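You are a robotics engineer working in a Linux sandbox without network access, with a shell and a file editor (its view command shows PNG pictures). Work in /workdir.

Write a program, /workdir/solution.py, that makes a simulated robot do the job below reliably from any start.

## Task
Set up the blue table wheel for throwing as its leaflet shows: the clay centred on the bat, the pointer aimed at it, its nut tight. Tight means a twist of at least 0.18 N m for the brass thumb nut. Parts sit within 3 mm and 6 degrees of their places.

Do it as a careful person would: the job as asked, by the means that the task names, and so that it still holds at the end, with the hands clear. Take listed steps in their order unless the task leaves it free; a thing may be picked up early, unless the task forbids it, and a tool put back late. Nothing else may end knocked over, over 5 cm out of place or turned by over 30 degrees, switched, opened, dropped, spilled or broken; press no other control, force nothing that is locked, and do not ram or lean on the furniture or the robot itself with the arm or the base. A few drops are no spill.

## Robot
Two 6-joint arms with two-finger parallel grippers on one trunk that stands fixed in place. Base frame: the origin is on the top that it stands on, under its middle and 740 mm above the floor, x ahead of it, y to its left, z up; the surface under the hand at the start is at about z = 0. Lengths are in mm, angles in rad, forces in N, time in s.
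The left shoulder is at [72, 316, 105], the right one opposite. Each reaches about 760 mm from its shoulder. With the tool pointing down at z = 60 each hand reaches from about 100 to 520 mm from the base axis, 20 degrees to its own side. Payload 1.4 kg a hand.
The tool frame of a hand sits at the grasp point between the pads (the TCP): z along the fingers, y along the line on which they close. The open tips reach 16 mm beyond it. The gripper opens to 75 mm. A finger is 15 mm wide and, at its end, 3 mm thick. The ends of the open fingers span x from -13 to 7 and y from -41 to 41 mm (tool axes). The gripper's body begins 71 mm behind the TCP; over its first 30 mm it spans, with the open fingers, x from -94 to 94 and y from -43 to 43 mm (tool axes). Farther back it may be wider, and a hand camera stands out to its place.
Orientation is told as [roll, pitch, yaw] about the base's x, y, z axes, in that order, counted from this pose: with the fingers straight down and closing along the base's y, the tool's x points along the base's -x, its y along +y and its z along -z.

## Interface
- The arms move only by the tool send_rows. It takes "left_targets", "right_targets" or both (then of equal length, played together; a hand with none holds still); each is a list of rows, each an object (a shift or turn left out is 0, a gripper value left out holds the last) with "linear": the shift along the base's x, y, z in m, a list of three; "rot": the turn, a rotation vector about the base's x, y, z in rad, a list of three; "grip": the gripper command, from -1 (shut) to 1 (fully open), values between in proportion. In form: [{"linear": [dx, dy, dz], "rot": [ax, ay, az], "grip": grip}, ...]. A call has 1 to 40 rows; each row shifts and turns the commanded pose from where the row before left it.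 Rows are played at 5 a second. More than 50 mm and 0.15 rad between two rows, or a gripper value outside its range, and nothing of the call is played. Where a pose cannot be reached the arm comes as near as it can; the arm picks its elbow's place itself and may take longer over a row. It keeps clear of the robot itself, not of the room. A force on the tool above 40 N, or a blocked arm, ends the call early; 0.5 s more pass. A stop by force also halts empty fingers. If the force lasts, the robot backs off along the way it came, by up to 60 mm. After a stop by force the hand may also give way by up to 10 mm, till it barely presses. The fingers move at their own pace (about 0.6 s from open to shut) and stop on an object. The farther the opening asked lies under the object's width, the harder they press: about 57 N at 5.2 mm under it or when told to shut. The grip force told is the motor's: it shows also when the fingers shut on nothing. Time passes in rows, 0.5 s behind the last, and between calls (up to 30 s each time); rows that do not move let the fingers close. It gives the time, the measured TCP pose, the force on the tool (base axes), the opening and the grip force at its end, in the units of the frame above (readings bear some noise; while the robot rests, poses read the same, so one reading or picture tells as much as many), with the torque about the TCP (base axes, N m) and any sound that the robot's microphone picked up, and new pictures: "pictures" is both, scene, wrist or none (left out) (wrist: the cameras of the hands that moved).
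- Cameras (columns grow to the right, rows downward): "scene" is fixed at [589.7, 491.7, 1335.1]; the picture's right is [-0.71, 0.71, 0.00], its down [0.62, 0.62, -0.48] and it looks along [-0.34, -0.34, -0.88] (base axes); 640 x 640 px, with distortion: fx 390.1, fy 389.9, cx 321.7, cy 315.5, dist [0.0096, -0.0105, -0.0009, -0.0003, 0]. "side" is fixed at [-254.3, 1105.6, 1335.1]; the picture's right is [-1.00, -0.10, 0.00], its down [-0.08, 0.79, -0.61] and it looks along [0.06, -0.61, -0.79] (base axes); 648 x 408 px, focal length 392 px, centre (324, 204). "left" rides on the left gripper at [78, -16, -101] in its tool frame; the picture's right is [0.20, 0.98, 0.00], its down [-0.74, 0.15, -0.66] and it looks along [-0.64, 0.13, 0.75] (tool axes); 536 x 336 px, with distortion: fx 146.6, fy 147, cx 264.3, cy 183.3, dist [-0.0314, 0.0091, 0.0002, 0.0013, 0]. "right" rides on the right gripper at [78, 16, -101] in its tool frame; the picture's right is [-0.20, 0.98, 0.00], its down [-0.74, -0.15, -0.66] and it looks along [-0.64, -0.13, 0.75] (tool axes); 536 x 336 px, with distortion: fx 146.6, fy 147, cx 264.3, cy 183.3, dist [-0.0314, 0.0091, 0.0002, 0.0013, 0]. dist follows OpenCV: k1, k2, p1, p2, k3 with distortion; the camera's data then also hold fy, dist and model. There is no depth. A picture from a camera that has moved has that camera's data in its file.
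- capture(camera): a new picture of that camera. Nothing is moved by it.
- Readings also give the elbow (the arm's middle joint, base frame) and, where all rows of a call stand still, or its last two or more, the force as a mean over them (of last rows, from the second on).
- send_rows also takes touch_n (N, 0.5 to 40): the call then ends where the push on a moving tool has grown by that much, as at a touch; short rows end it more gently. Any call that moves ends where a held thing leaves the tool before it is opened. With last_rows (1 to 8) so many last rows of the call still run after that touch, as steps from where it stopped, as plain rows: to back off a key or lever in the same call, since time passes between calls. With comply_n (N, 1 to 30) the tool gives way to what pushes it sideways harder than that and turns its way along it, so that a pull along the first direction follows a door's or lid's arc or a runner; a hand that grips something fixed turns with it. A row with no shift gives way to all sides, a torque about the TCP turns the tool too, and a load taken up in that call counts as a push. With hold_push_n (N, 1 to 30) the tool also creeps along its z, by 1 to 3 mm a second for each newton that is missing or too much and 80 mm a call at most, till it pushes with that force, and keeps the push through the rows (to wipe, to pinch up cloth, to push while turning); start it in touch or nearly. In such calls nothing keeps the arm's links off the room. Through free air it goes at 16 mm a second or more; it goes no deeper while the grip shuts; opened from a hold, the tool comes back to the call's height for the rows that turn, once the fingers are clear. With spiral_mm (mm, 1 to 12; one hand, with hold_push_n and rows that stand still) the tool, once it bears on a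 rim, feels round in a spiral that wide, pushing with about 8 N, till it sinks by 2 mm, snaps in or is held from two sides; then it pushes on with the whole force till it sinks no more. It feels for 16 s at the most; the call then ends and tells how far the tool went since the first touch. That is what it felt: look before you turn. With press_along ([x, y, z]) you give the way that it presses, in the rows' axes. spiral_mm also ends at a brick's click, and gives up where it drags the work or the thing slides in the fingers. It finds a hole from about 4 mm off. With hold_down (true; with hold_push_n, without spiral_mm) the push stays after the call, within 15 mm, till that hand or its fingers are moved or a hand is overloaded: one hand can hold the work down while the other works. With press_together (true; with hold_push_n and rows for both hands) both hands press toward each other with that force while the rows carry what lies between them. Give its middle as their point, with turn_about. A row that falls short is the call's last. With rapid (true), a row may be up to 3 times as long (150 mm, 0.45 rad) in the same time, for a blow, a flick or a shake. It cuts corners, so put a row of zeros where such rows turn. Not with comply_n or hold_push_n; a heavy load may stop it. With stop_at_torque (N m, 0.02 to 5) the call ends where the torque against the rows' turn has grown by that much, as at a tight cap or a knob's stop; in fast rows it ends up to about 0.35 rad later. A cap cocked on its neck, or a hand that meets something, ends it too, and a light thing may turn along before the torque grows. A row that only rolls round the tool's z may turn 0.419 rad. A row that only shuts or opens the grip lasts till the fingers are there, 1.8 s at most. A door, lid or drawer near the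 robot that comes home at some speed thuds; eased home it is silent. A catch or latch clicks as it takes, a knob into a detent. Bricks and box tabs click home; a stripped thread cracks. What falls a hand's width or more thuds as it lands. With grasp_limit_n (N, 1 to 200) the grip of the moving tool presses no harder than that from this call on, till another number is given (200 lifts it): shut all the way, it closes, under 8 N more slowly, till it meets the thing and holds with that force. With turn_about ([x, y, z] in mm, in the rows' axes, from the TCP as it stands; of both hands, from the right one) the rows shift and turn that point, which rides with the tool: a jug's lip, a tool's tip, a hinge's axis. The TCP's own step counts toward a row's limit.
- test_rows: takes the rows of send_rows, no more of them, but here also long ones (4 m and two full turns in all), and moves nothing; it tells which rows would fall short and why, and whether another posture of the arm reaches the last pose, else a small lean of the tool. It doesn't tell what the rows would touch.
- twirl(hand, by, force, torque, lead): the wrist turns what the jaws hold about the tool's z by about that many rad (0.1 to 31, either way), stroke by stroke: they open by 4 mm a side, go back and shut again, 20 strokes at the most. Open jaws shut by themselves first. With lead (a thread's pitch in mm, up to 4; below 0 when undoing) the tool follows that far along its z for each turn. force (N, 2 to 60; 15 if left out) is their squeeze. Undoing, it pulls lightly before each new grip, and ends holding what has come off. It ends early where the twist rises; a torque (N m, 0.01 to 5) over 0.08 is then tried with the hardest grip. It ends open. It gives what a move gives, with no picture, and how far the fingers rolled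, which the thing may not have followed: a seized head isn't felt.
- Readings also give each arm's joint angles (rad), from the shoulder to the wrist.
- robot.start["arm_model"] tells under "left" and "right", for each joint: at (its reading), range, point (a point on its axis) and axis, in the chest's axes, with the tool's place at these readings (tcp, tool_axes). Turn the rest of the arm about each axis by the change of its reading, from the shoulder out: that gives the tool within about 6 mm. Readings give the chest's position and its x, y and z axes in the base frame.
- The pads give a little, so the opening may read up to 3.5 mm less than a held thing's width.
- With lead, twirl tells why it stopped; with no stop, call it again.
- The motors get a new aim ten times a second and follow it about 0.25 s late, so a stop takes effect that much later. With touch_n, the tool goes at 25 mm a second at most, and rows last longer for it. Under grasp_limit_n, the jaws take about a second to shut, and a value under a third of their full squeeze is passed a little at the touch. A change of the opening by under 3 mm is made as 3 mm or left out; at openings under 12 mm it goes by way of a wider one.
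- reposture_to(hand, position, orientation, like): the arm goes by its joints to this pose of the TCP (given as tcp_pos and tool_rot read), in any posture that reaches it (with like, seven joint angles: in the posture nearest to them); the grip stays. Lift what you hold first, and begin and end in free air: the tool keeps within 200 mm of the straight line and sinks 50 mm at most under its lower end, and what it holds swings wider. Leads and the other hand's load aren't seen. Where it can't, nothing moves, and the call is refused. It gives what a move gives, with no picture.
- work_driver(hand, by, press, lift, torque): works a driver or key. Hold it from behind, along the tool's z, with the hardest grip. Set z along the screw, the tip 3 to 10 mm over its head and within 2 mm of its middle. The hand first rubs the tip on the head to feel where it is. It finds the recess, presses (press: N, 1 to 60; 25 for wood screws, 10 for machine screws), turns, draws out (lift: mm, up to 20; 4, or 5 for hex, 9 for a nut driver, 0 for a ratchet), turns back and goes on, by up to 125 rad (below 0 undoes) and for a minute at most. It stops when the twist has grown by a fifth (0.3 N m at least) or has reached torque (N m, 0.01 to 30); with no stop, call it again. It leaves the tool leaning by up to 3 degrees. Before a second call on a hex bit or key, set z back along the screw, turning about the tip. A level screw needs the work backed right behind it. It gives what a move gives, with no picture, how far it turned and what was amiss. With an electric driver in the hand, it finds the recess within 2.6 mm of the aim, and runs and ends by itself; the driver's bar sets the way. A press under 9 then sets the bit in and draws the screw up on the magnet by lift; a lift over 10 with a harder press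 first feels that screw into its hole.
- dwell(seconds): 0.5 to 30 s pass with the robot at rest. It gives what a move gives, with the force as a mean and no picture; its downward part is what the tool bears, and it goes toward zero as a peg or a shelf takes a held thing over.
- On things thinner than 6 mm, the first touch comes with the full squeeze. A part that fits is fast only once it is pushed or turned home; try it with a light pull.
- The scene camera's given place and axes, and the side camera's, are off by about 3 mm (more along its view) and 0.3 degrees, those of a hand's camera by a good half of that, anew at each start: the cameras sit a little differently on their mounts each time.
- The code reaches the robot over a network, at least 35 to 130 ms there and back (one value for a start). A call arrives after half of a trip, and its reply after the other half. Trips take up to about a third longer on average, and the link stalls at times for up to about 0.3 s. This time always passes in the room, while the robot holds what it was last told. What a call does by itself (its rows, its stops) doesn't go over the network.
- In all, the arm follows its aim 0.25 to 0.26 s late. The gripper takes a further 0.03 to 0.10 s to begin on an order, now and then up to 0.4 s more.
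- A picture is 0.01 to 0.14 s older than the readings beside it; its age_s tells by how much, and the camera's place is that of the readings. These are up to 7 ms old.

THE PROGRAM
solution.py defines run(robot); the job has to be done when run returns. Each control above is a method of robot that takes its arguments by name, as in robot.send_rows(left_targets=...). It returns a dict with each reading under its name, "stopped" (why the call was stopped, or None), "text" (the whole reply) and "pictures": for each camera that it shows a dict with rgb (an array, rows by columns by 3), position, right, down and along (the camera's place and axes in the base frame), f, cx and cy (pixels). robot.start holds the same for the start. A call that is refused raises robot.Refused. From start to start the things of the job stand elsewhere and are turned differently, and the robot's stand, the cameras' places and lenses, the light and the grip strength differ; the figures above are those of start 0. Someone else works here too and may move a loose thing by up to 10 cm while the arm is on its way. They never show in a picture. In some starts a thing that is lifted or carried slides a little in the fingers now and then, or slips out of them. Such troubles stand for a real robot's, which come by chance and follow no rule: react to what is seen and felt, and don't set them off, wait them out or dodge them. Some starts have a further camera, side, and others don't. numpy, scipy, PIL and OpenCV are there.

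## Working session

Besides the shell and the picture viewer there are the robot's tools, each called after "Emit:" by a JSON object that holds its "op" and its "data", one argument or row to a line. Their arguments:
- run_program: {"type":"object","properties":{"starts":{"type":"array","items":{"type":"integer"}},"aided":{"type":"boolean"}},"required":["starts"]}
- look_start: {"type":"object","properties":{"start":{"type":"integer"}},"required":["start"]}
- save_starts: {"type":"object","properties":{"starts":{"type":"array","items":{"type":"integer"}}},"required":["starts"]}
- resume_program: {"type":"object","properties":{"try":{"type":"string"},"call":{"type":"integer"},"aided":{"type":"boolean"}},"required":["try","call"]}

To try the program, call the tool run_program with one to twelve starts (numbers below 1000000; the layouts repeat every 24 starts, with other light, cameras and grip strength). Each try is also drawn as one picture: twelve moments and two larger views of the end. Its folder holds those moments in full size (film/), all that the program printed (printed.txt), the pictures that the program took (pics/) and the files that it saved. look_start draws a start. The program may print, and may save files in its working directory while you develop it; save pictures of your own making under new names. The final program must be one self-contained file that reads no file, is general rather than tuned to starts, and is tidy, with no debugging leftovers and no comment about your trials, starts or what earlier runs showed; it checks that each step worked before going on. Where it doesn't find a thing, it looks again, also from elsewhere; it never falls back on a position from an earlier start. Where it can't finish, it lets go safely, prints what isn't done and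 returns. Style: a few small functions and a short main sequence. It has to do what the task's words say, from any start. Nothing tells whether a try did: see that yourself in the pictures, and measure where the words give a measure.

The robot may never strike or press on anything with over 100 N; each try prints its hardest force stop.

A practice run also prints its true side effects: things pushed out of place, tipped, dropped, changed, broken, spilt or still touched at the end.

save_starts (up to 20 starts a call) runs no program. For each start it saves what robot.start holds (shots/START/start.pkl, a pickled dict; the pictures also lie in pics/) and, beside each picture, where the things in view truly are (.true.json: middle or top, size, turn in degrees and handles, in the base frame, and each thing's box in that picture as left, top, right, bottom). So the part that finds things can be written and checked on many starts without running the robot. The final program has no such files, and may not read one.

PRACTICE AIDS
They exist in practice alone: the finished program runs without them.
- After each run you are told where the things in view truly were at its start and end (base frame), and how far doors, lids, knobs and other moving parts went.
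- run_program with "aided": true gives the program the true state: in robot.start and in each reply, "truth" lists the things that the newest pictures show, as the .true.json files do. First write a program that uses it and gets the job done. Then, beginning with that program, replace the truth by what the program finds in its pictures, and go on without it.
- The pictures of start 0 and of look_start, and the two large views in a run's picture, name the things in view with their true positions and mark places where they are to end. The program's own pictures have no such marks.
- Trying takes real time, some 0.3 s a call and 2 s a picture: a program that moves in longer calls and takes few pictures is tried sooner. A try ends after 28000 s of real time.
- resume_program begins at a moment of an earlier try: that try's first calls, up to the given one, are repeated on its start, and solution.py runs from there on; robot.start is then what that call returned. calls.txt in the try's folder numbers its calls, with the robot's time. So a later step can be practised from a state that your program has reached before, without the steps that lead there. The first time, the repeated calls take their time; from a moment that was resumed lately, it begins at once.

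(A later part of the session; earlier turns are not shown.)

```bash
cd /workdir && cat src/75_grasps.py
```

```text
# --------------------------------------------------------------------- grasps

PAD = np.array([(7.1, 0, -40), (7.1, 0, 16), (-3.5, 0, 16), (-53, 0, -40)])


def pinch(point, heading, tilt, depth, lean=0.0):
    """The tool with its pads centred on a point and reaching some depth below it."""
    outline = place(tool((0, 0, 0), 0, tilt), PAD)
    low = outline[:, 2].argmin()
    z = outline[low, 2] + depth
    x = np.mean([np.interp(z, side[:, 2], side[:, 0]) for side in (outline[low::-1], outline[low:])])
    return pose(point, heading * Z) @ spin(lean, X) @ tool((-x, 0, -z), 0, tilt)


class Grasp(NamedTuple):
    tool: np.ndarray   # in the part's frame
    askew: np.ndarray  # the same before the fingers have lined the part up
    point: np.ndarray  # between the pads
    width: float
    cost: float
    lie: np.ndarray    # how the part rests when it is taken so


# The ways in which a part may rest on a level face.
UPRIGHT = np.eye(4)
ROD_SIDE, PIN_OVER = pose(6 * Z, np.pi / 2 * Y), pose(10 * Z, np.pi * Y)
NUT_SIDE, NUT_OVER = pose(13.2 * Z, np.pi / 2 * Y), pose(14.2 * Z, np.pi * Y)
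POINTER_END, POINTER_OVER = pose(11 * Z, -np.pi / 2 * Y), pose(14.8 * Z, np.pi * X)
POINTER_SIDES = [pose(11 * Z, side * np.pi / 2 * X) for side in (1, -1)]
BALL_TILTS = [lifted(T, -place(T, SHAPES['ball'].points)[:, 2].min())
              for T in (spin(angle * DEG, Y) for angle in (30, 60, 102, 130, 158, 180))]
STEEP = range(-40, 56, 5)
SKEWS = -0.2, -0.1, 0.1, 0.2
SPOTS = (0, 220), (-100, -235), (-40, -215), (-30, 290), (-80, 215), (-50, 380)  # from the wheel's middle


def grasps(spots, width, depth, tilts, best_tilt, lie=UPRIGHT, skews=()):
    """All pinches at the spots (point, heading, lean, cost) of a part that rests so."""
    found = []
    for (point, heading, lean, cost), tilt, skew in itertools.product(spots, tilts, (0, *skews)):
        point = np.array(point, float)
        T = inv(lie) @ pinch(place(lie, point), heading, tilt * DEG, depth, lean)
        askew = pose(point + abs(skew) * width / 2 * lie[2, 2] * Z, skew * X) @ pose(-point) @ T
        found.append(Grasp(T, askew, point, width, cost + abs(tilt - best_tilt) / 120 + 0.8 * abs(skew) ** 0.5, lie))
    return found


def around(point, n, first=0.0, cost=0.0):
    return [(point, first + a, 0, cost) for a in turns(n)]


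class Kind(NamedTuple):
    """How a part is handled."""
    grasps: list
    gap: float       # from each open finger to the part
    force: float     # the most that it is squeezed with
    mass: float
    symmetry: int    # how many turns about its axis look the same
    sink: float      # how far it goes down onto its seat
    waits: tuple = (UPRIGHT,)  # how it may be put down between two grasps


KINDS = {
    'pan': Kind(grasps([((118.6 * np.cos(a), 118.6 * np.sin(a), 32), a + side * np.pi / 2, side * 0.185, abs(a - np.pi / 2) / 3)
                        for a in np.arange(30, 151, 10) * DEG for side in (1, -1)], 3.8, 14, range(-10, 51, 10), 15),
                12, 200, 0.15, 1, 16),
    'head': Kind(grasps(around((0, 0, 20), 2, np.pi / 2), 52, 12, range(10, 31, 5), 20) +
                 grasps(around((0, 0, 20), 2, np.pi / 2, 0.6), 52, 12, (0, 5, 35, 40), 20), 8, 200, 0.4, 2, 18),
    'pin': Kind(grasps(around((0, 0, 5), 24), 12, 3, range(0, 61, 10), 10) +
                grasps(around((0, 0, 8), 2) + around((0, 0, 10.5), 2, 0, 0.1), 12, 4, STEEP, -30, ROD_SIDE, (-0.5, -0.25, 0.25, 0.5)) +
                grasps(around((0, 0, 3), 24), 12, 4.5, STEEP, 45, PIN_OVER), 9, 200, 0, 24, 12, (ROD_SIDE,)),
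    'bat': Kind(grasps(around((69.5, 0, 9), 2, np.pi / 2) + around((-69.5, 0, 9), 2, np.pi / 2), 17, 7.5, range(-5, 56, 5), 15),
                7.5, 200, 0.2, 2, 10),
    'ball': Kind(grasps(around((0, 0, 19), 24), 52, 8, range(0, 51, 10), 15) +
                 [g for lie in BALL_TILTS[2:] for g in grasps(around((0, 0, 19), 24), 52, 8, range(-25, 56, 10), 35, lie)
                  if abs(g.tool[2, 1]) < 0.4], 12, 6, 0.12, 24, 0),
    'post': Kind(grasps([spot for z in (50, 65, 80, 100) for spot in around((0, 0, z), 4, 0, z / 400)], 12, 10, range(30, 81, 5), 45) +
                 grasps([spot for z in (60, 80, 100) for spot in around((0, 0, z), 2, 0, z / 400)], 12, 4, STEEP, -20,
                        ROD_SIDE, (-0.3, 0.3)), 19, 200, 0.05, 4, 30, (ROD_SIDE,)),
    'pointer': Kind(grasps(around((0, 0, 8), 2), 22, 5.5, range(-10, 56, 5), 20, skews=SKEWS) +
                    grasps([spot for x in (30, 45, 60) for spot in around((x, 0, 5), 2, 0, x / 150)], 12, 3.5, range(-10, 56, 5), 20,
                           skews=SKEWS) +
                    grasps(around((40, 0, 5), 2), 12, 4, range(-60, 41, 5), -40, POINTER_END) +
                    grasps(around((45, 0, 5), 2), 12, 4, STEEP, 0, POINTER_OVER) +
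                    [g for lie in POINTER_SIDES for g in grasps(around((45, 0, 5), 2), 9, 4, STEEP, 0, lie)],
                    8, 200, 0.02, 1, 26, (UPRIGHT, POINTER_END)),
    'nut': Kind(grasps(around((0, 0, 8.5), 24), 26.4, 4.5, range(10, 56, 5), 25) +
                grasps(around((0, 0, 9.5), 2), 26.4, 4.5, STEEP, -30, NUT_SIDE) +
                grasps(around((0, 0, 8), 24), 26.4, 3.5, STEEP, 45, NUT_OVER), 10, 200, 0.05, 24, 4.5, (UPRIGHT, NUT_SIDE)),
}


def lies_of(name):
    return list({id(grasp.lie): grasp.lie for grasp in KINDS[name].grasps}.values()) if name in KINDS else [UPRIGHT]


def backed_off(T, name, up=Z):
    """Where the open hand goes after it has let go of a part."""
    return lifted(T, 10) @ pose(-50 * Z) if name == 'post' else pose((50 if name == 'ball' else 32) * up) @ T


def approach(T, grasp, name):
    """Where the open hand waits before it takes a part, which may lean."""
    return backed_off(T, name, (T @ inv(grasp.lie @ grasp.tool))[:3, 2])


def like(T, name):
    return [T @ spin(a) for a in turns(KINDS[name].symmetry)]


def drop_at(spot):
    """A part that is not upright may be let go this far over the top."""
    return 0 if spot[2, 2] > 0.9 else 10


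class Hold(NamedTuple):
    merit: float
    arm: Arm
    grasp: Grasp
    opening: float


class Planner:
    """Chooses the hand and the grasp for a part."""

    def __init__(self, cell, part):
        self.cell, self.part, self.kind = cell, part, KINDS[part.name]
        self.solids, self.known = cell.solids([part]), {}

    def ease(self, hold, T, rise, taking=False):
        if T[2, 2] > 0 or abs(T[2, 1]) > 0.7:
            return -1.0
        key, name = (hold.arm.side, hold.opening, rise, taking, (T.round(2) + 0.0).tobytes()), self.part.name
            ease = 1.0
            for at in (T, lifted(T, max(rise + 7, 16)), approach(T, hold.grasp, name) if taking else backed_off(T, name)):
                if ease > 0:
                    ease = min(ease, hold.arm.ease(at, hold.opening, self.solids))
            self.known[key] = ease

    def sift(self, holds, poses, rise, taking=False):
        """Those of the holds that also serve at one of the poses, best first."""
        rated = [(hold, max(self.ease(hold, T @ (hold.grasp.askew if taking else hold.grasp.tool), rise, taking) for T in poses))
                 for hold in holds]
        return sorted([hold._replace(merit=min(hold.merit, ease - hold.grasp.cost)) for hold, ease in rated if ease > 0],
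                      key=lambda hold: -hold.merit)

    def holds(self, lie):
        gap = self.kind.gap if lie is UPRIGHT else 7
        return [Hold(1 - grasp.cost, arm, grasp, grasp.width + 2 * gap)
                for grasp in self.kind.grasps if grasp.lie is lie for arm in self.cell.arms]

    def takes(self, T):
        """How the part rests at T, and the holds with which it can be taken from there."""
        lie = max(lies_of(self.part.name), key=lambda lie: (T @ inv(lie))[2, 2])
        return lie, self.sift(self.holds(lie), [T], self.kind.sink * (lie is UPRIGHT), taking=True)

    def plan(self, T, seats, detour=True):
        """(merit, hold, spot): the hold for the part at T, and where to put it down if it can't go to a seat in one."""
        now, first = self.takes(T)
        if self.part.name == 'ball' and now is not UPRIGHT:
            return self.righting(first)
        best = max([(hold.merit, hold, None) for hold in self.sift(first, seats, self.kind.sink)[:1]] + [(-9, None, None)],
                   key=lambda way: way[0])
        for lie in self.kind.waits:
            if best[0] < 0.3 and first and (lie is UPRIGHT or now is not UPRIGHT):
                last = self.sift([hold for hold in self.holds(lie) if hold.merit > 0.3], seats, self.kind.sink)[:24]
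                for spot in self.spots(lie):
                    onward = self.sift(last, [spot], 0)
                    hither = onward and onward[0].merit - 0.35 > best[0] and self.bring(first[:30 if lie is now else 120], spot)
                    if hither and min(hither[0].merit, onward[0].merit) - 0.35 > best[0]:
                        best = min(hither[0].merit, onward[0].merit) - 0.35, hither[0], spot
        for spot in self.spots(now, *self.kind.waits) if detour and first and best[1] is None else ():
            hither = self.bring(first[:60], spot)
            if hither and self.plan(spot, seats, False)[0] > -0.3:
                return hither[0].merit, hither[0], spot
        return best

    def righting(self, holds):
        """The way that puts overturned clay down nearest to upright, so that it can rock onto its base."""
        holds = sorted(holds, key=lambda hold: hold.grasp.tool[2, 2] - hold.merit / 4)[:10]
        return next(((hold.merit, hold, spot) for spot in self.spots(UPRIGHT, *BALL_TILTS) for hold in self.bring(holds, spot)),
                    (-9, None, None))

    def nudges(self):
        """Ways to push the part along with the shut fingertips: merit, arm, the tool against the part and its shift."""
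        T, points = self.part.pose, place(self.part.pose, self.part.shape.edges[:, :3])
        foot, all_solids = np.r_[self.part.middle[:2], points[:, 2].min() + 3.5], self.cell.solids()
        for length, angle in itertools.product((35, 70), turns(16)):
            way, (along, aside) = spin(angle)[:3, 0], ((points - foot) @ spin(angle)[:3, :2]).T
            path, start = np.outer(np.linspace(0, length, 8), way), foot + (along[abs(aside) < 10].min() - 9) * way
            if min(least_gap(points[::3] + shift + 2 * Z, self.solids) for shift in path[1:]) > 0:
                gain = np.log(len(self.takes(pose(path[-2]) @ T)[1]) + 2.2 - way[0])
                for arm, heading, tilt in itertools.product(self.cell.arms, turns(12), (-0.3, 0, 0.3, 0.6, 0.9)):
                    tips = pinch(start, heading, tilt, 0)
                    if arm.ease(tips, 0, all_solids) > 0:
                        ease = min(arm.ease(pose(shift) @ tips, 0, self.solids) for shift in (25 * Z, *path[::-2], path[0]))
                        yield gain * min(ease, arm.ease(tips, 0, all_solids)), arm, inv(T) @ tips, path[-1]

    def bring(self, holds, spot):
        return self.sift(holds, like(lifted(spot, drop_at(spot)), self.part.name), 0)

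    def spots(self, *lies):
        """Free places round the wheel where the part may wait."""
        wheel = self.cell.named('wheel')[0].pose
        for lie, (x, y) in itertools.product(lies, SPOTS):
            centred = pose(-place(lie, self.part.shape.middle) * [1, 1, 0]) @ lie
            for heading in turns(24)[:24 // self.kind.symmetry] if lie is UPRIGHT else turns(12):
                spot = pose(place(wheel, np.array([x, y, 0])) * [1, 1, 0], heading * Z) @ centred
                if self.is_free(spot):
                    yield spot

    def is_free(self, spot):
        points = place(lifted(spot, 16), self.part.shape.points)
        return room(np.c_[points, np.zeros(len(points))], self.solids, 15) > 0.95
```

```bash
cd /workdir; ls; wc -l src/*; cat src/85_nut.py src/90_main.py
```

```text
a0.py
a1.py
a2.py
a3.py
a4.py
b1.py
b2.py
b3.py
b5.py
ba.py
ba0.pkl
ba1.pkl
ba2.pkl
ba2.py
ba3.py
base0.py
build.py
c0.py
c1.py
c2.py
c3.py
cb.pkl
cb.py
cm.py
cm2.py
cv.py
cv2_.py
cv3.py
d1.py
d2.py
d3.py
d4.py
devhook.py
devlib.py
df.py
dv.py
e1.py
e2.py
e3.py
e4.py
ed.py
f1.py
f2.py
f3.py
fb.py
ff.py
fin.py
fin2.py
fin3.py
fin4.py
fz.py
g1.py
g2.py
g3.py
g4.py
ga.py
gb.py
h0.py
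h1.py
h1a.out
h2.py
h3.py
h4.py
h5.py
h6.py
ha_a.out
ha_b.out
hb.py
hb_a.out
hb_b.out
hc.py
hd_045_start107.pkl
hd_046_start112.pkl
hs.py
k0.py
kfit.py
kin.py
lf.py
lf2.py
lg.sh
lg2.sh
lg3.sh
lg4.sh
lg5.sh
lg6.sh
lg7.sh
m1.py
m1a.out
m2.py
m205.out
m3.py
m4.py
m5.py
mL.pkl
m_035_start111.pkl
m_035_start77.pkl
m_035_start90.pkl
m_035_start92.pkl
m_035_start96.pkl
m_035_start97.pkl
mem.py
mem2.py
models0.py
mont.py
notes.sh
o1.out
o1_old.out
o2.out
o2_old.out
o3.py
ortho.py
ovm.py
p1.py
p2.py
p3.py
p4.py
pics
q1.py
r1.py
rp.py
runs
s1.out
s1.py
s2.py
s3.py
s3_0.pkl
s3_1.pkl
s4.py
s5.py
s5_0.pkl
s5_1.pkl
s6.py
s7.py
shots
sl.py
solution.py
src
src_v1
src_v2
src_v3
src_v4
src_v5
src_v6
src_v7
src_v8
src_v9
st1.py
st2.py
st2a.out
st2b.out
st3.py
st3a.out
st3b.out
start0
survey.py
t1.py
t2.py
t3.py
t4.py
t5.py
t6.py
t7.out
t7.py
t7a.out
t7b.out
t8.out
t8.py
t8a.out
t9.py
tb.py
tb2.py
tbl.py
tc.pkl
tc.py
tc2.py
v
x1.py
x10.py
x11.py
x12.py
x13.py
x14.py
x15.py
x16.py
x17.py
x2.py
x3.py
x4.py
x5.py
x6.py
x7.py
x8.py
x9.py
xdrop.py
zb.py
zm.py
   103 src/10_poses.py
   162 src/20_shapes.py
    82 src/30_kinematics.py
    99 src/40_belief.py
   225 src/50_vision.py
   277 src/60_arm.py
   226 src/70_cell.py
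   218 src/75_grasps.py
   455 src/80_handling.py
   149 src/85_nut.py
    72 src/90_main.py
  2068 total
# -------------------------------------------------------------------- the nut

NUT_OPENING = 40
NUT_SEAT = 125.5  # over the post's foot
NUT_START = pose((NUT_SEAT + 6) * Z)  # where its thread takes
POST_PLAY = 4.7 * DEG
TIGHT = 0.33  # N m as read, which leaves 0.18 N m beyond the joints' friction


def on_nut(nut, heading, tilt):
    return pinch(nut.pose[:3, 3] + 8.5 * Z, heading, tilt, 4.5)


def stroke_room(cell, nut):
    """The arm and tilt with which the nut can be turned farthest in one grip, and the headings to go through."""
    solids, runs = cell.solids([nut]), []
    for arm, tilt in itertools.product(cell.arms, np.arange(35, 56, 5) * DEG):
        def easy(heading):
            return min(arm.ease(lifted(on_nut(nut, heading, tilt), h), NUT_OPENING, solids) for h in (2, -6)) > 0.6
        runs += [(arm, tilt, list(run)[:21]) for good, run in itertools.groupby(np.arange(120, -121, -5) * DEG, easy) if good]
    return max(runs, key=lambda run: len(run[2]) - 12 * run[1])


def wring(arm, centre, angle):
    """Turns on in small steps; tells whether the twist came up to a tight one."""
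    start = arm.pose
    while offset(start, arm.pose)[5] > angle + 4 * DEG:
        arm.swing(centre, -5 * DEG)
        arm.send([arm.reading] * 2)
        log('   twist', arm.twist)
        if arm.twist > TIGHT:
            return True
    return False


def tighten(cell, nut, post):
    """Screws the nut down stroke by stroke, then wrings it tight."""
    arm, tilt, headings = stroke_room(cell, nut)
    angle, snug = headings[-1] - headings[0], False
    park(arm.other)
    arm.travel(lifted(on_nut(nut, headings[0], tilt), 25), NUT_OPENING)
    arm.look(nut, post)
    arm.reach(lifted(on_nut(nut, headings[0], tilt), 15))
    for _ in range(int(12 * 2 * np.pi / -angle)):
        nut.loosen([0.1, 0.1, 0.4, 0.003, 0.003, 0], nut.pose)
        post.loosen([0.1, 0.1, 0.1, 0.005, 0.005, 0.02], post.pose)
        arm.look(nut, post)
        log('   NUT', nut.local[2, 3].round(1), snug)
        arm.reach(on_nut(nut, headings[0], tilt), 1.0)
        arm.grip(0, grasp_limit_n=200)
        if arm.opening < 18:
            arm.grip(NUT_OPENING)
            arm.move(lifted(arm.pose, 25))
            raise Lost(nut, 'was missed by the fingers')
        start, centre = arm.pose, nut.pose[:3, 3]
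        tight = snug and wring(arm, centre, angle)
        if not snug:
            snug = bool(arm.swing(centre, angle, 1.5, stop_at_torque=0.2)['stopped'])
        elif not tight:
            snug = False
        arm.grip(NUT_OPENING)
        if tight:
            arm.move(lifted(arm.pose, 25))
            if nut.local[2, 3] > NUT_SEAT + 2:
                raise Failed('the nut jams above the pointer')
            return
        arm.swing(centre, -offset(start, arm.pose)[5])
    raise Failed('the nut does not come tight')


class Gauge:
    """A hand over the fastened pointer. Pointer and post each have play, and the nut drags both round."""

    def __init__(self, cell, pointer, seat):
        self.pointer, self.post, self.wheel, self.seat = pointer, pointer.parent, pointer.parent.parent, seat
        planner = Planner(cell, pointer)
        holds = [hold._replace(opening=42) for hold in planner.holds(UPRIGHT) if hold.grasp.point[0] > 50 and hold.merit > 0.2]
        holds = planner.sift(holds, [self.wheel.pose @ seat], 0)
        if not holds:
            raise Failed('neither hand can reach the pointer')
        self.hold, self.arm = holds[0], holds[0].arm
        self.watcher = second_eye(self.arm, self.post.middle + 12 * Z, [self.tool, lifted(self.tool, 25)])
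        if not self.watcher:
            park(self.arm.other)
        self.arm.travel(lifted(self.tool, 25), self.hold.opening)

    @property
    def tool(self):
        return self.wheel.pose @ self.seat @ self.hold.grasp.tool

    def sight(self):
        """How far the post's top is seen to lean toward the clay, and by what angle the pointer misses it."""
        self.post.put(self.post.T, [0.3, 0.3, 0.5, 0.02, 0.02, 0.06], self.wheel)
        self.pointer.put(self.pointer.T, [0.3, 0.3, 0.1, 0.003, 0.003, 0.06], self.post)
        fit = max(arm.look(self.wheel, self.pointer, self.post)[self.pointer] for arm in (self.watcher, self.arm) if arm)
        miss = offset(np.eye(4), inv(self.wheel.pose @ self.seat) @ self.pointer.pose)
        log('   AIM', round(fit, 2), miss * [1, 1, 1, 57, 57, 57])
        return (miss[0], miss[5]) if fit > THERE else (np.nan, np.nan)

    @contextlib.contextmanager
    def pinched(self, force):
        self.arm.reach(self.tool, pace=6, touch_n=10)
        self.arm.grip(0, grasp_limit_n=force)
        yield
        self.arm.grip(self.hold.opening)
        self.arm.move(lifted(self.arm.pose, 25))

    def square(self):
        """Turns a pointer that sits askew on the post back against the post's stop; tells whether it had to."""
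        if not self.sight()[1] < -POST_PLAY - 2.5 * DEG:
            return False
        with self.pinched(200):
            for _ in range(8):
                self.arm.swing(self.post.pose[:3, 3], 2.5 * DEG)
                if not self.sight()[1] < POST_PLAY - DEG:
                    break
        return True

    def aim(self):
        """A pinch turns the pointer to the clay, and tilts a leaning post upright about its foot."""
        for attempt in range(7):
            lean, angle = self.sight()
            if abs(angle) < (1.6 + attempt / 5) * DEG and abs(lean) < 1 + attempt / 6:
                return
            with self.pinched(15):
                if abs(lean) > 0.7:
                    foot = self.pointer.pose @ pose(-120 * Z)
                    self.arm.move(foot @ spin(-(lean + 1.4 * (lean > 0)) / 120, Y) @ inv(foot) @ self.arm.pose, pace=2)
        raise Failed('the pointer does not stay aimed at the clay')


def fasten(cell, nut, post):
    try:
        tighten(cell, nut, post)
    except Lost:
        find_again(cell, nut, [(post, nut.local), (post, NUT_START)])
        if not sits(nut, post, NUT_START, 5):
            install(cell, nut, post, NUT_START)
        tighten(cell, nut, post)


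def aim_pointer(cell, nut, pointer, seat):
    gauge = Gauge(cell, pointer, seat)
    if gauge.square():
        fasten(cell, nut, pointer.parent)
        gauge = Gauge(cell, pointer, seat)
    gauge.aim()


# --------------------------------------------------------------------- the job

def clay_seat(bat, wheel):
    """The bat has some play on its pins: halfway between its middle and the wheel's axis."""
    return pose(place(inv(bat.pose) @ wheel.pose, bat.pose[2, 3] * Z) * [0.5, 0.5, 0] + 9 * Z)


def check_clay(cell, ball, bat, seat):
    """Looks at the clay with both hands, and centres it once more if it has shifted."""
    ball.put(seat, [2, 2, 0.2, 0.005, 0.005, 0.01], bat)
    fits = [arm.look(bat, ball)[ball] for arm in cell.arms
            if visit(cell, [arm], ring(ball.middle, 35), (70, 100), lambda eye: unit(eye - ball.middle)[2])]
    log('   CLAY', fits, offset(bat.pose @ seat, ball.pose)[:3], ball.middle - bat.parent.parent.pose[:3, 3])
    if fits and max(fits) < THERE:
        find_again(cell, ball, [(bat, seat)])
    if not sits(ball, bat, seat, 2.1):
        install(cell, ball, bat, seat)


def leaflet(cell):
    """The steps in their order, each with its name."""
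    (wheel,), (head,), (bat,), (ball,), (post,), (pointer,), (nut,) = map(
        cell.named, ('wheel', 'head', 'bat', 'ball', 'post', 'pointer', 'nut'))
    pans, pins = sorted(cell.named('pan'), key=lambda pan: pan.pose[1, 3]), cell.named('pin')
    aimed = lifted(SOCKET, DECK + 110.3) @ spin(np.pi / 2)
    return {
        'first pan half': lambda: install(cell, pans[0], wheel, lifted(spin(np.pi / 2), DECK)),
        'second pan half': lambda: install(cell, pans[1], wheel, lifted(spin(-np.pi / 2), DECK)),
        'head': lambda: install(cell, head, wheel, pose(94.3 * Z)),
        'first pin': lambda: install(cell, pins[0], head, pose((0, 58.1, 20))),
        'second pin': lambda: install(cell, pins[1], head, pose((0, -58.1, 20))),
        'bat': lambda: install(cell, bat, head, pose(20 * Z)),
        'clay': lambda: install(cell, ball, bat, clay_seat(bat, wheel)),
        'post': lambda: install(cell, post, wheel, lifted(SOCKET, DECK)),
        'pointer': lambda: install(cell, pointer, post, inv(post.T) @ aimed),
        'nut': lambda: install(cell, nut, post, NUT_START),
        'tightening the nut': lambda: fasten(cell, nut, post),
        'checking the clay': lambda: check_clay(cell, ball, bat, clay_seat(bat, wheel)),
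        'aiming the pointer': lambda: aim_pointer(cell, nut, pointer, aimed),
    }


def wake(cell):
    """Lifts the hands straight up from between the things that they start over."""
    for arm in cell.arms:
        out = unit((arm.pose[:3, 3] - arm.chain.links[0]) * [1, 1, 0])
        arm.move(shifted(arm.pose, np.r_[(230 - arm.pose[2, 3]) * Z + 10 * out, 0.45 * np.cross(out, Z)]), pace=12)


def stand_back(cell):
    """Puts down what is still held and takes both hands clear."""
    for arm in sorted(cell.arms, key=lambda arm: (bool(arm.held), -arm.pose[2, 3])):
        with contextlib.suppress(Failed, cell.robot.Refused):
            put_away(arm)
            arm.grip(arm.opening + 6)
            park(arm)


def run(robot):
    cell, steps = Cell(robot), {'all of it': None}
    try:
        wake(cell)
        survey(cell)
        steps = leaflet(cell)
        for name in list(steps):
            log('STEP', name)
            steps[name]()
            del steps[name]
    except (Failed, robot.Refused) as trouble:
        log('FAILED', trouble)
        print(f'Stopped: {trouble}. Not done: {", ".join(steps)}.')
    stand_back(cell)
```

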